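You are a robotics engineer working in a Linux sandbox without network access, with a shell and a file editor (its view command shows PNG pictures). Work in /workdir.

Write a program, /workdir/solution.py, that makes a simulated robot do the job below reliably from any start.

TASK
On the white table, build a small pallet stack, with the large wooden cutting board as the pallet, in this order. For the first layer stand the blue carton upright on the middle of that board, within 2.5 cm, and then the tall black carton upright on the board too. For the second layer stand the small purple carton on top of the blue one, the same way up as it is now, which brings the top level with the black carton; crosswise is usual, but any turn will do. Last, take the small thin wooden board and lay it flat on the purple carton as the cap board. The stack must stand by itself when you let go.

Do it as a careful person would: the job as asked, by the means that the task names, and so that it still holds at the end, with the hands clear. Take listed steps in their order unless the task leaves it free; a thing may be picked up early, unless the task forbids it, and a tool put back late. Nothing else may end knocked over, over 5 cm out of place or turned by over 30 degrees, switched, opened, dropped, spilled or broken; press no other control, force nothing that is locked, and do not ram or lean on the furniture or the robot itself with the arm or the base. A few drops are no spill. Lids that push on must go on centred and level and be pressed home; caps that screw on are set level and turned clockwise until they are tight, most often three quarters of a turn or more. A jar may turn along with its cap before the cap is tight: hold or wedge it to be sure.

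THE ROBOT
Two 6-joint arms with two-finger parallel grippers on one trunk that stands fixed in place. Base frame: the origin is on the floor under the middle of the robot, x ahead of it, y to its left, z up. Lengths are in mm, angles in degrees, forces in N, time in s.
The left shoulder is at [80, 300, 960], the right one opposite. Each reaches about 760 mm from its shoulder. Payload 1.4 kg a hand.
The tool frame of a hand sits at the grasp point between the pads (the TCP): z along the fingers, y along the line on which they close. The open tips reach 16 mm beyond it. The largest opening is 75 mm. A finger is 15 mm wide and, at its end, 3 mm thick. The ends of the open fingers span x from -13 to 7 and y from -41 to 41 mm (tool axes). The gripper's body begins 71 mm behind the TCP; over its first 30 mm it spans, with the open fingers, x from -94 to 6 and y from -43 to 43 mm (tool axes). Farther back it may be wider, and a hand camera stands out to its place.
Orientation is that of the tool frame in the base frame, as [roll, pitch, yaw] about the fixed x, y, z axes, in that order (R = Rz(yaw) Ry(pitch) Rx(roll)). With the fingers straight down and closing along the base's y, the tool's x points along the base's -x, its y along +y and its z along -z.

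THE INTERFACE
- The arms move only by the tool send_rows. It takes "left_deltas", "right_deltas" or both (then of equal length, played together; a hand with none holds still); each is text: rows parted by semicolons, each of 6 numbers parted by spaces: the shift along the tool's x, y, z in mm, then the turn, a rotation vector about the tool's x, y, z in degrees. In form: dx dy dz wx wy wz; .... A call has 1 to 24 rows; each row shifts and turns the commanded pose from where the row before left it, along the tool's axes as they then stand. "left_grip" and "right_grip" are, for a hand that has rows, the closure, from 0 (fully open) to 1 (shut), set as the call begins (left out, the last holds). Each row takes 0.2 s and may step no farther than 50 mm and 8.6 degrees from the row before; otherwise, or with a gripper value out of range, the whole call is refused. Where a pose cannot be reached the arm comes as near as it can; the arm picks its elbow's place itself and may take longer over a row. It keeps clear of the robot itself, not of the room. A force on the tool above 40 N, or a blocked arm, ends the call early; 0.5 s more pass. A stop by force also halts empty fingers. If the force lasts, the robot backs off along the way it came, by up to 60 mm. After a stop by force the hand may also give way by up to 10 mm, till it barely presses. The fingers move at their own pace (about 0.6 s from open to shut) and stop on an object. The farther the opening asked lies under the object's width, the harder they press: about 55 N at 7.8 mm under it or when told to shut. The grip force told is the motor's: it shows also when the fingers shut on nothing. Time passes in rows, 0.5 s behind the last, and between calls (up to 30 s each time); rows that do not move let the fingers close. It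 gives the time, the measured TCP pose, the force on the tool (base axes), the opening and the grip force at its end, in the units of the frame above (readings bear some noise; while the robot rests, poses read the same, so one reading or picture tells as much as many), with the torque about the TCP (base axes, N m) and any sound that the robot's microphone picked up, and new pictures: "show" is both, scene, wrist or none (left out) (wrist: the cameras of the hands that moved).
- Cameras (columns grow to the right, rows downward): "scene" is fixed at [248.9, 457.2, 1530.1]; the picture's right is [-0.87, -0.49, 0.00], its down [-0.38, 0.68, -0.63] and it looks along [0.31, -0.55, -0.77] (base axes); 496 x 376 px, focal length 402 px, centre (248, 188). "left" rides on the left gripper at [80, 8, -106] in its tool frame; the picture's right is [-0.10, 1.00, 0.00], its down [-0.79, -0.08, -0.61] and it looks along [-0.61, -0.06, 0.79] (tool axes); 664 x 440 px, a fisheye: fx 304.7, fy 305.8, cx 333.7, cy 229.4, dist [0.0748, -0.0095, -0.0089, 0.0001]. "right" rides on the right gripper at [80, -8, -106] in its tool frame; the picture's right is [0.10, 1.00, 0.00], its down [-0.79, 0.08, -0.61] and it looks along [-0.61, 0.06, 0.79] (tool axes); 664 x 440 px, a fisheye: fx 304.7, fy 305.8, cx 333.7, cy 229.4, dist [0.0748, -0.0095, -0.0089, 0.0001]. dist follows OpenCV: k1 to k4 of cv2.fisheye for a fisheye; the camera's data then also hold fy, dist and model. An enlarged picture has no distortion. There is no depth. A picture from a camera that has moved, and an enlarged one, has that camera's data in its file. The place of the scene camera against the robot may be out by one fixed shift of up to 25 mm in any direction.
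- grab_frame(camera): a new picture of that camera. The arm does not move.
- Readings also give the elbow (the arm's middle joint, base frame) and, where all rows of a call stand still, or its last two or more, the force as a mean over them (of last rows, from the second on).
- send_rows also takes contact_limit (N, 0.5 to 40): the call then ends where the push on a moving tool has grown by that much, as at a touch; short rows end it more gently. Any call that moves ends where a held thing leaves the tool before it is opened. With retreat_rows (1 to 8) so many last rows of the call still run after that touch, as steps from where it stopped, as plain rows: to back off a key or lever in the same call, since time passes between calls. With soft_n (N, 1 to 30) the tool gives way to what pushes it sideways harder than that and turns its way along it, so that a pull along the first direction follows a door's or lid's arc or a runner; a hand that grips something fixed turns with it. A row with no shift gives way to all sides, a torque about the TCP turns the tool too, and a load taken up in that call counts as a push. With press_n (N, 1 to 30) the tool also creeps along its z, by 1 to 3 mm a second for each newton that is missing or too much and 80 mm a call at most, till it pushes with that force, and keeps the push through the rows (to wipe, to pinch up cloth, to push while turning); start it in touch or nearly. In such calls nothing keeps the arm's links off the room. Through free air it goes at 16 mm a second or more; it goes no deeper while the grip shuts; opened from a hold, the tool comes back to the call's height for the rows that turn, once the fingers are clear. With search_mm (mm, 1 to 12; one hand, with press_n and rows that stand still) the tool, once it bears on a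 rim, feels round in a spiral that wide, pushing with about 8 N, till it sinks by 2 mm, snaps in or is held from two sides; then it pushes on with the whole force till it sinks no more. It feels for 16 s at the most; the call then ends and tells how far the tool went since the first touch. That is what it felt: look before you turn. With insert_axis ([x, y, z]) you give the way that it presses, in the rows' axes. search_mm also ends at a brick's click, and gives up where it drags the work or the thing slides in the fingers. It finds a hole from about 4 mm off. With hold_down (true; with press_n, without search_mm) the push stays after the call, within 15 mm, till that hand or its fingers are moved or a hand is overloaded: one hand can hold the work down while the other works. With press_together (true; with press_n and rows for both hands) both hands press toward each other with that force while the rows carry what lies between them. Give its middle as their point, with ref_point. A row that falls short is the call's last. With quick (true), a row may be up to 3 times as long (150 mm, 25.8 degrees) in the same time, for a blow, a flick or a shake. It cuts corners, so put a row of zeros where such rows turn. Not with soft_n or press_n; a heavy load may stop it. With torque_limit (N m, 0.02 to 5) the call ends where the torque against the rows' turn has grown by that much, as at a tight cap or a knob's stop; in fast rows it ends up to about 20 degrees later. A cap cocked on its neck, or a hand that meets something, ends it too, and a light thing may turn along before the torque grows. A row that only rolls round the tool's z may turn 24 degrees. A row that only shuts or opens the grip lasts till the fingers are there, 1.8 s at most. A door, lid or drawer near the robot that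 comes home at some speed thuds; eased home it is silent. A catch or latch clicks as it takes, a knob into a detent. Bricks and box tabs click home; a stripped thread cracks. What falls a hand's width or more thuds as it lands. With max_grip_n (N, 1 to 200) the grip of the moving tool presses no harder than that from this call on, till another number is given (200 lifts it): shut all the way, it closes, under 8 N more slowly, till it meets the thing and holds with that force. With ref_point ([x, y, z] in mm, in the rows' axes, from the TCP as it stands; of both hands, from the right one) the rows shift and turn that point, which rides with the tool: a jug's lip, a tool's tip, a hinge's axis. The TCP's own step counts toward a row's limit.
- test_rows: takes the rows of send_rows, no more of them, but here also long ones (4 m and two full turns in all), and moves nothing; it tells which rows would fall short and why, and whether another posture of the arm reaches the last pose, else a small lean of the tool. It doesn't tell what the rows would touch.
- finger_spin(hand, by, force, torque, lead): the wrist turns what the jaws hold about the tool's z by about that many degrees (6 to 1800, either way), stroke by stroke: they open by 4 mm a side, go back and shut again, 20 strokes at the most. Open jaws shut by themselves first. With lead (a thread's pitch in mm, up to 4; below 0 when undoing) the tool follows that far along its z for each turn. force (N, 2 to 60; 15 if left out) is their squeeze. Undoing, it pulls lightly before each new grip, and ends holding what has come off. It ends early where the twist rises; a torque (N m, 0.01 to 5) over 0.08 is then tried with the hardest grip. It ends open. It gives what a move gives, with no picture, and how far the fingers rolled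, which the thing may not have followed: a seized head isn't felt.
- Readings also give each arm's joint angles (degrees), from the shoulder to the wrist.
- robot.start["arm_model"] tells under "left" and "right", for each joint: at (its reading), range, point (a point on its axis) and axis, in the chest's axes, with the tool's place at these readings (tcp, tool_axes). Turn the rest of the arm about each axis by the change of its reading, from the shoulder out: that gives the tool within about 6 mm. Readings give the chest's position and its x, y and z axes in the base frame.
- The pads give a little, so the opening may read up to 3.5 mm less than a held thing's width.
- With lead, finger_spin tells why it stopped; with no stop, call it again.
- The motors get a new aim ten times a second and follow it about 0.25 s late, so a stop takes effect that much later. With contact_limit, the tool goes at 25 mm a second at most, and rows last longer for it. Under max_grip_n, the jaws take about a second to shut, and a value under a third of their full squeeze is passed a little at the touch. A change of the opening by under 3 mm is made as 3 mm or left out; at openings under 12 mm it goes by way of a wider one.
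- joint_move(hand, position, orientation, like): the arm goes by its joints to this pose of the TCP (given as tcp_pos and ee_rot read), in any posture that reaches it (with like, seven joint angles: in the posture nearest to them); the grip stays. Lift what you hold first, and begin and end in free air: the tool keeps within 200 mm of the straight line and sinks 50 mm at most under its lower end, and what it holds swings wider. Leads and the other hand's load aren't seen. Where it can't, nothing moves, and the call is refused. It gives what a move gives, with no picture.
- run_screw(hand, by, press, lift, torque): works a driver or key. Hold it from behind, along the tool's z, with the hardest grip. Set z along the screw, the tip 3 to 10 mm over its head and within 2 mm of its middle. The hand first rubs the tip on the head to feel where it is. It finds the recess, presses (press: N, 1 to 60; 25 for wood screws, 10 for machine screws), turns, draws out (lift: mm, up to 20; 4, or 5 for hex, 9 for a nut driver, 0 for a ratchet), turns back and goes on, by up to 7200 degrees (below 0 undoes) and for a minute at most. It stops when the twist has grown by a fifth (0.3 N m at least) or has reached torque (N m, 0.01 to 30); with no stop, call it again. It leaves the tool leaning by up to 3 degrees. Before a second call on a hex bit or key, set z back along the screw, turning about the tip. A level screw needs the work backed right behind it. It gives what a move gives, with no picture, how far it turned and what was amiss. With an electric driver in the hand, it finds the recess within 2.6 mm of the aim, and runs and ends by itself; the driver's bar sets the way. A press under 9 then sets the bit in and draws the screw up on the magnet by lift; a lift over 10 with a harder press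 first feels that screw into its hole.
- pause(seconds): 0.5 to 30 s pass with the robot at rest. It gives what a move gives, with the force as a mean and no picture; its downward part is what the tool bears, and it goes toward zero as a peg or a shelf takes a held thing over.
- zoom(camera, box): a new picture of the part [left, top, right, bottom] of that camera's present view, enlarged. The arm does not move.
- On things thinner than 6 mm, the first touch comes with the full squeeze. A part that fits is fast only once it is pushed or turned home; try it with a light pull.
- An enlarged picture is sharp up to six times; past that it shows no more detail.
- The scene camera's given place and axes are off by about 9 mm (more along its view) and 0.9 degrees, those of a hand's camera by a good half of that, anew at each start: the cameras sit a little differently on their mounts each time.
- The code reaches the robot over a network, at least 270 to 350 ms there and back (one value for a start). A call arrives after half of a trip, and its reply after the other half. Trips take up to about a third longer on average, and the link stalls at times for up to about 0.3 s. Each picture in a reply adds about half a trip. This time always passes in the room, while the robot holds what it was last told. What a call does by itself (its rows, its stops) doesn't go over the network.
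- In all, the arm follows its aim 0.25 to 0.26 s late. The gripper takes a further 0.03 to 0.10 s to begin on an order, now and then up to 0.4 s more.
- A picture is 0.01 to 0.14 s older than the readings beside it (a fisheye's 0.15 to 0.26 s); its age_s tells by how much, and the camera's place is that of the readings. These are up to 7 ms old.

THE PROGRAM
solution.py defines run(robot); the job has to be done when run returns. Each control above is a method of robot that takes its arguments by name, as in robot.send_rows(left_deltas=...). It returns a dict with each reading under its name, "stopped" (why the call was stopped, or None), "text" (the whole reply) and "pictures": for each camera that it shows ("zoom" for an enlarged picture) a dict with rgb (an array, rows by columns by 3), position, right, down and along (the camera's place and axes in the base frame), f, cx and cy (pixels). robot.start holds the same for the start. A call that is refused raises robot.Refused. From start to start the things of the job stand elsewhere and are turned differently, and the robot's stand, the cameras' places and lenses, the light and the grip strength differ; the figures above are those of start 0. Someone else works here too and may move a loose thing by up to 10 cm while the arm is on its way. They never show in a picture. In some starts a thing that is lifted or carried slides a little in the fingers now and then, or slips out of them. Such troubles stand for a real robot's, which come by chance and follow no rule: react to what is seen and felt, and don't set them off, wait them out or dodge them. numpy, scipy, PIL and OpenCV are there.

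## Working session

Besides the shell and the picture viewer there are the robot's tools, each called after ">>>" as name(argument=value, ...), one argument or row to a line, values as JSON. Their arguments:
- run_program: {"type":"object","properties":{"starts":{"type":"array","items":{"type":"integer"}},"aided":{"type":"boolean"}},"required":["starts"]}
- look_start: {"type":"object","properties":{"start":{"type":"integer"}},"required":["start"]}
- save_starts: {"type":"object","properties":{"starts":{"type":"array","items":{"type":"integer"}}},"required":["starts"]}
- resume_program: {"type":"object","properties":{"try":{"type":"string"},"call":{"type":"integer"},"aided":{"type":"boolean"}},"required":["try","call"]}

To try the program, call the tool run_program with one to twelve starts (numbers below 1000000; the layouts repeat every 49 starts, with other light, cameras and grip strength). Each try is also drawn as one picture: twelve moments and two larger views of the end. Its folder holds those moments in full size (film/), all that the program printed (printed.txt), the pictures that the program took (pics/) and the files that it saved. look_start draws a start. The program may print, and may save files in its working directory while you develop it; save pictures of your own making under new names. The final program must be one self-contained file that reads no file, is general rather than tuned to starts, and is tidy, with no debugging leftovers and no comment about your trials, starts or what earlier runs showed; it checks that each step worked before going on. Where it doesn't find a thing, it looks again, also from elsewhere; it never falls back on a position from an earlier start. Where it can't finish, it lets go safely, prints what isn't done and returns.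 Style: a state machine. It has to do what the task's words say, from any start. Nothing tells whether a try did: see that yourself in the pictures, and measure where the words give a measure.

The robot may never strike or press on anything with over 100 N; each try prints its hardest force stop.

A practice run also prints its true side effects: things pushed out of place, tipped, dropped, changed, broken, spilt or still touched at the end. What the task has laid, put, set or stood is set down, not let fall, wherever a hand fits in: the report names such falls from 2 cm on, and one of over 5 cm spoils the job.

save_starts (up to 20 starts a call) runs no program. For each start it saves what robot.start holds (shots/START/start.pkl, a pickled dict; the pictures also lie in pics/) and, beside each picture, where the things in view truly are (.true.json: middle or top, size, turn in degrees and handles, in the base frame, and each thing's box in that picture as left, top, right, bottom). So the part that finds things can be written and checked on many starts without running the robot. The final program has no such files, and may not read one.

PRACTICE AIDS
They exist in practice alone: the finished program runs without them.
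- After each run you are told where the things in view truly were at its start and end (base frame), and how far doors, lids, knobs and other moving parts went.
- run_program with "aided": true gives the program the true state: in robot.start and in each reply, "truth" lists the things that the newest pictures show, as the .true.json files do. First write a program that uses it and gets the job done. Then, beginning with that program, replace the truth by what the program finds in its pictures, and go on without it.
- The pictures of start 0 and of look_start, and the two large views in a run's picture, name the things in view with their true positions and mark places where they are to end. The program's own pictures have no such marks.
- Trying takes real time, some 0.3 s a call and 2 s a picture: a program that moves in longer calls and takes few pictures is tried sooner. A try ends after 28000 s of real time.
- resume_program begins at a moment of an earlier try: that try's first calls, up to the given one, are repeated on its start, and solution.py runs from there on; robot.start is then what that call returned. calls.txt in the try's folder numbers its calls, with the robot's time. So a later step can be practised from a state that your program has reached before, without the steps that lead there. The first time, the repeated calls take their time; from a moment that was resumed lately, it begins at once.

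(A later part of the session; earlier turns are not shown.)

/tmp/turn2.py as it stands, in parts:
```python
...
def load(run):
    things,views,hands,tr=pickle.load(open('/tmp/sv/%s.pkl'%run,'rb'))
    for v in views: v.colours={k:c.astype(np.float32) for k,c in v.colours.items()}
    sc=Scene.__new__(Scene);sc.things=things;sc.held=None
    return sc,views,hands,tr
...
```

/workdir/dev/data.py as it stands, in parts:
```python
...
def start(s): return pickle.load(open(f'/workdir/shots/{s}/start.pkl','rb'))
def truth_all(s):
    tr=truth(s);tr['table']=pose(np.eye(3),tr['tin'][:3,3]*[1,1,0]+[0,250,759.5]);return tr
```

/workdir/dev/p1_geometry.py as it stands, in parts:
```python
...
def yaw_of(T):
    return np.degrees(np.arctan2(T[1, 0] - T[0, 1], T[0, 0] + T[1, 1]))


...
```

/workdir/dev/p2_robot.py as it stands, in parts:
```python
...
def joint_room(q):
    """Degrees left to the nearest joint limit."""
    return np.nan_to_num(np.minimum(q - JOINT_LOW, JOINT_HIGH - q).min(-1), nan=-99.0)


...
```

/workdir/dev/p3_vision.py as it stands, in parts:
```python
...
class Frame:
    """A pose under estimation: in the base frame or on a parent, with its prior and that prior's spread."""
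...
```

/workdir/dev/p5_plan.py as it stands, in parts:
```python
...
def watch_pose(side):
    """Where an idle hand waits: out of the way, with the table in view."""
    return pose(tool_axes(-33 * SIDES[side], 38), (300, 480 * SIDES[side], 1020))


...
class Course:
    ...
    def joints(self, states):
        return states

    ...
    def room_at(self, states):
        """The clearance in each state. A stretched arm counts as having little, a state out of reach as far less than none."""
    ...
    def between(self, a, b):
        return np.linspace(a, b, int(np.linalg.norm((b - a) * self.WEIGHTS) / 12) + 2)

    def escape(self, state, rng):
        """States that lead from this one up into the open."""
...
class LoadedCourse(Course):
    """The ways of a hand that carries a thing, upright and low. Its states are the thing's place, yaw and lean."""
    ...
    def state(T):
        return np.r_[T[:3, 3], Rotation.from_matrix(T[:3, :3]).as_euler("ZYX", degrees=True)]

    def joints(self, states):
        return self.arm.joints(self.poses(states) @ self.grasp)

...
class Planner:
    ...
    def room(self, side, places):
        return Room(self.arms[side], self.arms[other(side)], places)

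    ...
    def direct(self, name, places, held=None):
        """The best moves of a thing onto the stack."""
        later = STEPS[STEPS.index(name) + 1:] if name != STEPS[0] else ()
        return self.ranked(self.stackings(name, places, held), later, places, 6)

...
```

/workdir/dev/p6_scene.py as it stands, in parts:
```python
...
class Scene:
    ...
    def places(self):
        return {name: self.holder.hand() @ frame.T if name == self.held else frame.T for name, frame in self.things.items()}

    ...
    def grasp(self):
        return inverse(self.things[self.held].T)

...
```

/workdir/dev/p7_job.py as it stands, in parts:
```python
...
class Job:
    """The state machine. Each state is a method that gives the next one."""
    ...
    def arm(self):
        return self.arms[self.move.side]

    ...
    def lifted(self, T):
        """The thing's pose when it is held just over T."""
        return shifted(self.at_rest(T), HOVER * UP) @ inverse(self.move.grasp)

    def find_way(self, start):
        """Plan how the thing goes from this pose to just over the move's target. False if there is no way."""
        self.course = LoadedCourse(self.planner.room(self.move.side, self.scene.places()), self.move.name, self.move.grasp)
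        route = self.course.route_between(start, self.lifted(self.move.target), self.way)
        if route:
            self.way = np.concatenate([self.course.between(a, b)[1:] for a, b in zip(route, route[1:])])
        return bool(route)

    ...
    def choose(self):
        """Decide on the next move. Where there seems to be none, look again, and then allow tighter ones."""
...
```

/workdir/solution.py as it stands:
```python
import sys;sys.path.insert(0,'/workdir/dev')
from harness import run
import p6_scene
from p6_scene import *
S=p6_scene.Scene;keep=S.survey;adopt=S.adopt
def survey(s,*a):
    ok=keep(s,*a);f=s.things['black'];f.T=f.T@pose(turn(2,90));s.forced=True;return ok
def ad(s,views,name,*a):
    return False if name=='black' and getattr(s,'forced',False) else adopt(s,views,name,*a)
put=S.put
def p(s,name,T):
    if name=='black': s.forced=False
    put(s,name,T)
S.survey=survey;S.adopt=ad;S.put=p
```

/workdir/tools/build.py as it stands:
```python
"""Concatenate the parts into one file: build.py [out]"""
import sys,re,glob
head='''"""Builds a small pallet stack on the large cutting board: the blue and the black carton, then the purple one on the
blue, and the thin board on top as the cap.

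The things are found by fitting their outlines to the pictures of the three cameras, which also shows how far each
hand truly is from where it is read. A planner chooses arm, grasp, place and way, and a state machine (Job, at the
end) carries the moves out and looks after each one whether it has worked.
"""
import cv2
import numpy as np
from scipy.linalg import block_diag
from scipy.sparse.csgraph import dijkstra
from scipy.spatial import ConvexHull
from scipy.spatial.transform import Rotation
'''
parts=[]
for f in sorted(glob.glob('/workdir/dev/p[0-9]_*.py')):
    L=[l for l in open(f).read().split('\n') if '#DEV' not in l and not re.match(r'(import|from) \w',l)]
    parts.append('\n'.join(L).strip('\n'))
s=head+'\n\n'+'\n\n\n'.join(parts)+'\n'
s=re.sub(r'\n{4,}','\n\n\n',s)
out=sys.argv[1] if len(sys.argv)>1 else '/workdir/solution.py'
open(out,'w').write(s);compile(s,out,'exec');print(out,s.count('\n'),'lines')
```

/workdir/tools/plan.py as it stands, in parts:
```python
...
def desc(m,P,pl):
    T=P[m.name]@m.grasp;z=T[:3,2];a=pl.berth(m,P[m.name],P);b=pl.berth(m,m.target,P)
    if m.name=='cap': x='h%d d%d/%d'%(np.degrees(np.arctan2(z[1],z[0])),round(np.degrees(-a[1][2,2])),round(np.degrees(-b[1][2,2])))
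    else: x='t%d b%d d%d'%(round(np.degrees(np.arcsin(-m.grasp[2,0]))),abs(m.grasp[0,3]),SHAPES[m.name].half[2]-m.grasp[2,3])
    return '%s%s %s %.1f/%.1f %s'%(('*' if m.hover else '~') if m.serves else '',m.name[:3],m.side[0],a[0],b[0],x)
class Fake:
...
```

```bash
cd /workdir && python3 tools/build.py >/dev/null; grep -E '^(fetch|set_down)' runs/028_start5915/trace.txt runs/018_start35/trace.txt | cut -c1-170; cat > /tmp/d35.py <<'E'
import sys,pickle;sys.path.insert(0,'/workdir/tools')
from plan import *
np.set_printoptions(precision=1,suppress=True,linewidth=200)
job=Job(Fake(start(35)));P=truth_all(35)
for a in job.arms.values(): a.q=a.joints(watch_pose(a.side))
f=Job.feasible
def spy(s):
    t=time.process_time();places=s.scene.places();m=s.move
    w=s.find_way(s.lifted(places[m.name]));r=f(s) if w else False
    print('    try',desc(m,places,s.planner),'cost %.1f'%m.cost,'at',m.grasp[:3,3],'->',m.target[:3,3],'%.0f'%yaw_of(m.target),'way',w,'ok',r,'%.0fs'%(time.process_time()-t),flush=True);return r
Job.feasible=spy
print({n:(T[:3,3],round(yaw_of(T))) for n,T in P.items()})
for it in range(4):
    job.scene.things={n:Frame(T) for n,T in P.items()}
    pickle.dump(P,open('/tmp/P35_%d.pkl'%it,'wb'))
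    st=job.choose();m=job.move;job.served.append(m.serves);print(it,st.__name__,desc(m,P,job.planner),flush=True)
    P={**P,m.name:m.target};job.arm.opening=OPENING[m.name]
E
OMP_NUM_THREADS=1 timeout 550 python3 /tmp/d35.py
```

```text
runs/028_start5915/trace.txt:fetch t=69 cpu=26 black left cost 17.3 serves blue tilt 60 at [ 0.   0.  48.5] target [524.7  14.3 862.4]
runs/028_start5915/trace.txt:set_down t=211 cpu=58 black left cost 14.8 serves blue tilt 59 at [-3.   1.3 45.3] target [ 427.4 -155.2  862.4]
runs/028_start5915/trace.txt:fetch t=236 cpu=64 blue left cost 3.3 serves None tilt 70 at [ 0.  0. 23.] target [ 628.  -125.   838.7]
runs/028_start5915/trace.txt:set_down t=342 cpu=88 blue left cost 1.4 serves None tilt 70 at [-0.3 -0.  20.5] target [ 628.2 -125.2  838.7]
runs/028_start5915/trace.txt:fetch t=369 cpu=104 black left cost 12.3 serves None tilt 80 at [ 0.   0.  48.5] target [ 543.6 -199.4  875.9]
runs/028_start5915/trace.txt:set_down t=507 cpu=142 black left cost 11.6 serves None tilt 79 at [-0.3  0.5 56.5] target [ 543.2 -199.6  875.9]
runs/028_start5915/trace.txt:fetch t=532 cpu=243 purple right cost 10.4 serves purple DRAG tilt 60 at [42. -0.  6.] target [ 477.2 -319.   794.5]
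runs/028_start5915/trace.txt:fetch t=657 cpu=339 purple right cost 10.9 serves purple tilt 50 at [0. 0. 6.] target [ 435.3 -195.2  794.9]
runs/028_start5915/trace.txt:set_down t=751 cpu=352 purple right cost 9.1 serves purple tilt 52 at [-0.8 -0.9  7. ] target [ 435.3 -195.2  794.9]
runs/028_start5915/trace.txt:fetch t=774 cpu=369 purple left cost 8.5 serves None tilt 70 at [10. -0.  6.] target [ 629.6 -122.4  939. ]
runs/028_start5915/trace.txt:set_down t=946 cpu=405 purple left cost 6.3 serves None tilt 69 at [10.4 -0.2  3.6] target [ 629.5 -121.3  938.9]
runs/028_start5915/trace.txt:fetch t=974 cpu=413 cap right cost 4.7 serves None tilt 0 at [-73. -44.   0.] target [ 628.7 -121.   978.8]
runs/028_start5915/trace.txt:set_down t=1112 cpu=446 cap right cost 1.8 serves None tilt 0 at [-74.6 -46.1  -0. ] target [ 629.8 -121.8  978.9]
runs/018_start35/trace.txt:fetch t=68 cpu=21 black left cost 17.4 serves blue tilt 60 at [ 0.   0.  48.5] target [524.2  12.7 862.4]
runs/018_start35/trace.txt:set_down t=191 cpu=45 black left cost 14.9 serves blue tilt 60 at [-0.8  1.  47.1] target [ 427.2 -156.9  862.4]
runs/018_start35/trace.txt:fetch t=215 cpu=50 blue left cost 3.3 serves None tilt 70 at [ 0.  0. 23.] target [ 627.8 -126.5  838.8]
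runs/018_start35/trace.txt:set_down t=308 cpu=68 blue left cost 1.4 serves None tilt 69 at [-1.1  0.2 19.8] target [ 627.9 -126.5  838.9]
runs/018_start35/trace.txt:fetch t=335 cpu=79 black left cost 12.4 serves None tilt 60 at [ 0.   0.  48.5] target [519.5 -95.8 876.1]
runs/018_start35/trace.txt:set_down t=440 cpu=99 black left cost 10.7 serves None tilt 60 at [-0.6  0.1 46.9] target [518.9 -96.5 876. ]
runs/018_start35/trace.txt:fetch t=463 cpu=111 purple right cost 9.2 serves None tilt 50 at [ 0.  0. 17.] target [ 628.8 -127.   939.1]
runs/018_start35/trace.txt:set_down t=591 cpu=136 purple right cost 6.7 serves None tilt 49 at [ 0.5 -0.  15.5] target [ 628.9 -126.5  939.2]
runs/018_start35/trace.txt:fetch t=616 cpu=146 cap right cost 5.6 serves None tilt 0 at [-73.  44.   0.] target [ 630.  -129.2  978.9]
runs/018_start35/trace.txt:set_down t=752 cpu=175 cap right cost 2.7 serves None tilt -0 at [-72.2  42.   -0.2] target [ 629.1 -129.3  979. ]
{'blue': (array([627., 143., 825.]), 0), 'black': (array([513., 115., 862.]), 21), 'purple': (array([ 473., -324.,  795.]), -33), 'cap': (array([ 620., -370.,  885.]), 0), 'tin': (array([ 620., -370.,  820.]), 0), 'pallet': (array([ 624., -131.,  767.]), 13), 'table': (array([ 620. , -120. ,  759.5]), 0)}
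    try *bla l 0.9/0.9 t60 b0 d54 cost 17.1 at [ 0.   0.  48.5] -> [522.    6.8 862.5] 0 way True ok True 1s
0 fetch *bla l 0.9/0.9 t60 b0 d54
    try blu l 1.0/2.7 t70 b0 d42 cost 5.0 at [ 0.  0. 23.] -> [ 624. -131.  839.] -17 way False ok False 11s
    try blu r 2.9/1.2 t80 b10 d26 cost 8.0 at [-10.   0.  39.] -> [ 624. -131.  839.] 13 way False ok False 11s
    try blu r 2.9/1.3 t80 b10 d26 cost 8.5 at [-10.   0.  39.] -> [ 624. -131.  839.] 43 way False ok False 10s
    try blu r 2.9/2.5 t80 b10 d26 cost 9.7 at [-10.   0.  39.] -> [ 624. -131.  839.] -17 way False ok False 11s
    try blu l 1.0/2.7 t70 b0 d42 cost 5.0 at [ 0.  0. 23.] -> [ 624. -131.  839.] -17 way False ok False 10s
    try blu r 2.9/1.2 t80 b10 d26 cost 8.0 at [-10.   0.  39.] -> [ 624. -131.  839.] 13 way False ok False 10s
    try blu r 2.9/1.3 t80 b10 d26 cost 8.5 at [-10.   0.  39.] -> [ 624. -131.  839.] 43 way False ok False 10s
    try blu r 2.9/2.5 t80 b10 d26 cost 9.7 at [-10.   0.  39.] -> [ 624. -131.  839.] -17 way False ok False 10s
    try *blu l 1.0/1.0 t40 b0 d42 cost 7.8 at [ 0.  0. 23.] -> [429.5 129.  825. ] 30 way True ok True 1s
1 fetch *blu l 1.0/1.0 t40 b0 d42
    try blu r 1.0/1.0 t40 b0 d42 cost 2.3 at [ 0.  0. 23.] -> [ 624. -131.  839.] 13 way False ok False 10s
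    try blu r 1.0/1.0 t40 b0 d42 cost 2.7 at [ 0.  0. 23.] -> [ 624. -131.  839.] 43 way False ok False 9s
    try blu r 1.0/1.1 t40 b0 d42 cost 2.7 at [ 0.  0. 23.] -> [ 624. -131.  839.] -17 way False ok False 9s
    try blu l 0.9/2.7 t70 b0 d42 cost 5.0 at [ 0.  0. 23.] -> [ 624. -131.  839.] -17 way False ok False 10s
    try blu r 0.9/4.7 t60 b0 d26 cost 8.5 at [ 0.  0. 39.] -> [ 624. -131.  839.] 73 way False ok False 10s
    try blu r 1.0/1.0 t40 b0 d42 cost 2.3 at [ 0.  0. 23.] -> [ 624. -131.  839.] 13 way False ok False 9s
    try blu r 1.0/1.0 t40 b0 d42 cost 2.7 at [ 0.  0. 23.] -> [ 624. -131.  839.] 43 way False ok False 9s
    try blu r 1.0/1.1 t40 b0 d42 cost 2.7 at [ 0.  0. 23.] -> [ 624. -131.  839.] -17 way False ok False 10s
    try blu l 0.9/2.7 t70 b0 d42 cost 5.0 at [ 0.  0. 23.] -> [ 624. -131.  839.] -17 way False ok False 10s
    try blu r 0.9/4.7 t60 b0 d26 cost 8.5 at [ 0.  0. 39.] -> [ 624. -131.  839.] 73 way False ok False 9s
    try *blu l 0.9/0.9 t10 b0 d42 cost 6.3 at [ 0.  0. 23.] -> [429.5 129.  825. ] 60 way True ok True 0s
2 fetch *blu l 0.9/0.9 t10 b0 d42
    try blu r 1.0/1.0 t40 b0 d42 cost 2.3 at [ 0.  0. 23.] -> [ 624. -131.  839.] 13 way False ok False 9s
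    try blu r 1.0/1.0 t40 b0 d42 cost 2.7 at [ 0.  0. 23.] -> [ 624. -131.  839.] 43 way False ok False 9s
    try blu r 1.0/1.1 t40 b0 d42 cost 2.7 at [ 0.  0. 23.] -> [ 624. -131.  839.] -17 way False ok False 10s
    try blu r 0.9/4.7 t60 b0 d26 cost 8.5 at [ 0.  0. 39.] -> [ 624. -131.  839.] 73 way False ok False 9s
    try blu r 1.0/1.0 t40 b0 d42 cost 2.3 at [ 0.  0. 23.] -> [ 624. -131.  839.] 13 way False ok False 10s
    try blu r 1.0/1.0 t40 b0 d42 cost 2.7 at [ 0.  0. 23.] -> [ 624. -131.  839.] 43 way False ok False 10s
    try blu r 1.0/1.1 t40 b0 d42 cost 2.7 at [ 0.  0. 23.] -> [ 624. -131.  839.] -17 way False ok False 10s
    try blu r 0.9/4.7 t60 b0 d26 cost 8.5 at [ 0.  0. 39.] -> [ 624. -131.  839.] 73 way False ok False 9s
    try *blu l 0.9/0.9 t10 b0 d42 cost 6.3 at [ 0.  0. 23.] -> [429.5 129.  825. ] -150 way True ok True 1s
3 fetch *blu l 0.9/0.9 t10 b0 d42
```

```bash
cd /workdir && cat > /tmp/d35b.py <<'E'
import sys,pickle;sys.path.insert(0,'/workdir/tools')
from plan import *
np.set_printoptions(precision=1,suppress=True,linewidth=200)
job=Job(Fake(start(35)))
for a in job.arms.values(): a.q=a.joints(watch_pose(a.side))
for it in (1,2):
  P=pickle.load(open('/tmp/P35_%d.pkl'%it,'rb'))
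  job.scene.things={n:Frame(T) for n,T in P.items()}
  job.move=m=job.planner.direct('blue',P)[0];print(desc(m,P,job.planner),P['blue'][:3,3],yaw_of(P['blue']))
  c=LoadedCourse(job.planner.room(m.side,P),'blue',m.grasp)
  a,b=c.state(job.lifted(P['blue'])),c.state(job.lifted(m.target));print(a,b,c.room_at(np.array([a,b])))
  print('straight',c.room_at(c.between(a,b)))
  for z in (0,60,120,170,200,230):
    S=c.between(a,b)+[0,0,z,0,0,0];print(z,c.room_at(S).min(),joint_room(c.joints(S)).min())
  rng=np.random.default_rng(0)
  e=c.escape(a,rng);print(np.c_[e,c.room_at(e)][::3]);e=c.escape(b,rng);print(np.c_[e,c.room_at(e)][::3])
  for yaw in (-20,10,40):
    print('yaw',yaw)
    for x in range(700,250,-40):
      S=np.array([(x,y,860,yaw,0,0) for y in range(220,-221,-30)],float);print(x,' '.join('%4d'%max(r,-99) for r in c.room_at(S)))
E
OMP_NUM_THREADS=1 timeout 550 python3 /tmp/d35b.py
```

```text
blu l 1.0/2.7 t70 b0 d42 [627. 143. 825.] 0.0
[627. 143. 845.   0.   0.   0.] [ 624. -131.  859.  -17.    0.    0.] [25. 25.]
straight [ 25.   25.7  22.6  12.1   1.6  -3.5  -4.3 -13.5 -17.3 -18.3 -25.9 -30.8 -35.8 -40.7 -37.6 -30.  -24.1 -23.2 -13.5  -6.4  -0.8   4.8  10.4  16.6  25. ]
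0 -40.74542539089555 34.36482444699693
60 -24.935446969275944 26.413998278193247
120 -999.0 -99.0
170 -999.0 -99.0
200 -999.0 -99.0
230 -999.0 -99.0
[[ 627.   143.   845.     0.     0.     0.    25. ]
 [ 619.7  141.1  922.4    1.5    0.9   -1.5   41.2]
 [ 609.5  148.3  997.2    8.     1.8   -0.9   43. ]
 [ 602.6  145.8 1074.3   13.1    0.7   -0.8   43. ]
 [ 608.6  131.9 1138.5    6.3    1.2   -1.5   43. ]]
[[ 624.  -131.   859.   -17.     0.     0.    25. ]
 [ 628.9 -141.3  909.2  -18.9   -2.2   -2.3   43. ]
 [ 581.9 -166.6  967.   -24.6   -2.1   -1.2   43. ]
 [ 581.8 -143.5 1046.8  -32.3   -2.8   -1.5   42.6]
 [ 562.7 -104.8 1114.8  -37.5   -2.6   -1.3   41. ]]
yaw -20
700   43   43   43   43   43   41   14   -1  -16  -22  -99  -99  -99  -99  -99
660   43   43   43   43   32   16    9   -6  -31  -42  -12    7  -99  -99  -99
620   43   43   43   43   18   -7  -23  -27  -34  -27  -12    7   26    0  -99
580   43   43   43   43   15  -12  -24  -34  -39  -41  -20    4   26   26   20
540   43   43   43   43   15  -11  -29  -19  -25  -26  -20    4   26   26   26
500   43   43   43   43   19  -10  -29  -25  -27  -20   -5   14   26   26   26
460   43   43   43   43   24   -5  -12  -20  -14   -3   19   26   26   26   26
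420   43   43   43   43   41   29   19   16   16   24   26   26   28   33   23
380  -99  -99   43   43   43   43   43   43   43   43   43   43   43   43   20
340  -99  -99  -99  -99   31   31   31   31   31   31   31   31   31   31   20
300  -99  -99  -99  -99  -99   -8   -8   -8   -8   -8   -8   -8   -8   -8   -8
260  -99  -99  -99  -99  -99  -99  -48  -48  -48  -48  -48  -48  -48  -48  -48
yaw 10
700   43   43   43   28    7  -11  -23  -16  -99  -99  -99  -99  -99  -99  -99
660   43   43   43   28    7  -13  -43  -30   -7    7  -99  -99  -99  -99  -99
620   43   43   43   20    5  -13  -28  -29  -25  -15    4  -99  -99  -99  -99
580   43   43   43   19  -10  -24  -38  -35  -37  -27    1   26  -99  -99  -99
540   43   43   43   20   -7  -28  -26  -29  -26  -20    1   26   26  -99  -99
500   43   43   43   27    3  -12  -29  -22  -28  -16   10   26   26    0  -99
460   43   43   43   43   25    2  -13  -20  -15   -5   21   26   24   -7  -99
420   43   43   43   43   43   24   18   18   20   25   26   28   19  -12  -99
380   43   43   43   43   43   43   43   43   43   43   43   43   13  -18  -49
340  -99   25   25   25   25   25   25   25   25   25   25   25    7  -23  -54
300  -99  -99  -14  -14  -14  -14  -14  -14  -14  -14  -14  -14  -14  -26  -99
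260  -99  -99  -52  -52  -52  -52  -52  -52  -52  -52  -52  -52  -52  -52  -99
yaw 40
700   43   31    8  -99  -99  -99  -99  -99  -99  -99  -99  -99  -99  -99  -99
660   43   22    4  -18  -25  -99  -99  -99  -99  -99  -99  -99  -99  -99  -99
620   43   22    4  -18  -48  -33  -99  -99  -99  -99  -99  -99  -99  -99  -99
580   43   24    4  -11  -20  -33  -41  -99  -99  -99  -99  -99  -99  -99  -99
540   43   34   15    0  -29  -38  -23  -19  -99  -99  -99  -99  -99  -99  -99
500   43   43   30    0  -15  -26  -29  -25  -99  -99  -99  -99  -99  -99  -99
460   43   43   43   26   10    0  -12  -17  -99  -99  -99  -99  -99  -99  -99
420   43   43   43   43   43   30   20   16  -99  -99  -99  -99  -99  -99  -99
380   43   43   43   43   43   43   43  -99  -99  -99  -99  -99  -99  -99  -99
340   43   43   43   43   43  -99  -99  -99  -99  -99  -99  -99  -99  -99  -99
300   16   16   16  -99  -99  -99  -99  -99  -99  -99  -99  -99  -99  -99  -99
260  -99  -99  -99  -99  -99  -99  -99  -99  -99  -99  -99  -99  -99  -99  -99
blu r 1.0/1.0 t40 b0 d42 [429.5 129.  825. ] 29.999999999999996
[429.5 129.  845.   30.    0.    0. ] [ 624. -131.  859.   13.    0.    0.] [25. 25.]
straight [ 25.   25.6  23.2  11.9   1.8  -5.5 -12.6 -19.1 -26.3 -29.5 -28.7 -29.3 -21.2 -28.5 -22.2 -26.9 -26.  -28.4 -29.7 -26.9 -20.5 -11.6  -2.7   6.3  16.1  23.1  23.8  24.4  25. ]
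0 -29.659210205078125 47.95454156306101
60 -29.34120750427246 37.673463338729135
120 -29.34120750427246 6.429396081884805
170 -999.0 -99.0
200 -999.0 -99.0
230 -999.0 -99.0
[[ 429.5  129.   845.    30.     0.     0.    25. ]
 [ 412.   113.1  924.4   28.    -0.7   -1.    43. ]
 [ 401.7  120.3  999.2   34.5    0.2   -0.4   43. ]
 [ 371.7   95.3 1056.    29.2   -1.5   -0.1   43. ]
 [ 353.8   60.4 1107.7   36.3   -2.6   -0.2   43. ]]
[[ 624.  -131.   859.    13.     0.     0.    25. ]
 [ 599.8 -121.4  939.1    6.6   -0.5   -0.2   43. ]
 [ 576.  -134.2 1011.8    7.9   -0.4   -2.1   43. ]
 [ 534.7 -150.5 1069.6   13.    -1.2   -3.7   43. ]
 [ 516.  -164.3 1105.6   15.2   -3.2   -5.    43. ]]
yaw -20
700  -99  -99  -99  -99  -99  -99  -99  -99  -99  -99  -99  -99  -99  -99  -99
660  -99  -99  -99  -99  -99  -99  -99  -99  -99  -99  -99  -99  -99   11   26
620  -99  -99  -99  -99  -99  -99  -99  -99  -99  -99  -13   16   26   26   26
580  -99  -99  -99  -99  -99  -99  -99  -99  -26  -20   -3   10   26   26   26
540  -99  -99  -99  -99  -99  -99  -99  -19  -27  -25  -19   10   26   26   26
500  -99  -99  -99  -99  -99  -99  -29  -25  -27  -23   -7   14   26   26   26
460  -99  -99  -99  -99  -99   -5  -12  -20  -14   -7    4   26   26   26   26
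420  -99  -99  -99  -99   36   29   19   16   16   20   23   26   28   33   38
380  -99  -99  -99    3   43   43   43   43   43   43   43   43   43   43   43
340  -99  -99  -99   17   43   43   43   43   43   43   43   43   43   43   43
300  -99  -99  -99   15   24   24   24   24   24   24   24   24   24   24   24
260  -99  -99  -99   13   22   22   22   22   22   22   22   22   22   22   22
yaw 10
700  -99  -99  -99  -99  -99  -99  -99  -99  -99  -99  -99  -99  -99  -99  -99
660  -99  -99  -99  -99  -99  -99  -99  -99  -99  -99  -99   23   26   26   26
620  -99  -99  -99  -99  -99  -99  -99  -99    0    0    4   26   26   26   26
580  -99  -99  -99  -99  -99  -99  -25  -26  -28  -27   -1   26   26   26   26
540  -99  -99  -99  -99  -99  -28  -26  -29  -26  -27   -1   24   26   26   26
500  -99  -99  -99   -9   -1  -20  -29  -22  -28  -22    0   24   26   26   26
460  -99  -99  -22   34   11   -4  -13  -20  -15   -5   14   26   26   26   26
420  -99  -99   37   43   30   24   18   18   20   25   26   28   31   37   43
380  -99    2   33   43   43   43   43   43   43   43   43   43   43   43   43
340  -99    0   30   42   42   42   42   42   42   42   42   42   42   42   42
300  -33   -2   22   22   22   22   22   22   22   22   22   22   22   22   22
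260  -35   -5   22   22   22   22   22   22   22   22   22   22   22   22   22
yaw 40
700  -99  -99  -99  -99  -99  -99  -99  -99  -99  -99  -99  -99  -99  -99  -99
660  -99  -99  -99  -99  -99  -99  -99  -99  -99  -99  -99  -99   14   26   10
620  -99  -99  -99  -99  -99  -99  -99  -99  -16    0   22   26   26   26   12
580  -99  -99  -99  -99  -99  -20  -24  -29  -27  -13    5   26   26   26   26
540  -99  -99  -99  -99  -15  -26  -27  -20  -28  -22    3   26   26   26   26
500  -99  -99   -5   12  -14  -27  -29  -25  -22  -21    5   26   26   26   26
460  -99    8   43   26    3   -8  -19  -17  -18   -2   12   26   26   26   26
420   -2   34   43   43   29   14    7   13   16   23   26   26   28   33   38
380   -8   10   40   43   43   43   42   42   43   43   43   43   43   43   43
340  -19   10   40   43   43   43   43   43   43   43   43   43   43   43   43
300  -19   10   36   36   36   36   36   36   36   36   36   36   36   36   36
260  -19   10   22   22   22   22   22   22   22   22   22   22   22   22   22
```

```bash
cd /workdir && ls && ls dev tools && wc -l dev/p*.py solution.py
```

```text
dev
dev_bak_013
dev_bak_014
dev_bak_015
dev_bak_018
dev_bak_024
dev_bak_028
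pics
runs
shots
solution.py
solution_019.bak
solution_023.bak
solution_024.bak
start0
tools
view
dev:
__pycache__
data.py
exp_grip.py
harness.py
kin.py
mont.py
p1_geometry.py
p2_robot.py
p3_vision.py
p4_arm.py
p5_plan.py
p6_scene.py
p7_job.py
perc.py
replay.py
top.py
viz.py

tools:
build.py
cache.py
calls.py
hand.py
inhand.py
mc.py
ov.py
pics.py
plan.py
sag.py
slides.py
stub.sh
sub.py
surv.py
track.py
ureplay.py
   184 dev/p1_geometry.py
   124 dev/p2_robot.py
   337 dev/p3_vision.py
   220 dev/p4_arm.py
   543 dev/p5_plan.py
   326 dev/p6_scene.py
   405 dev/p7_job.py
    57 dev/perc.py
  2124 solution.py
  4320 total
```

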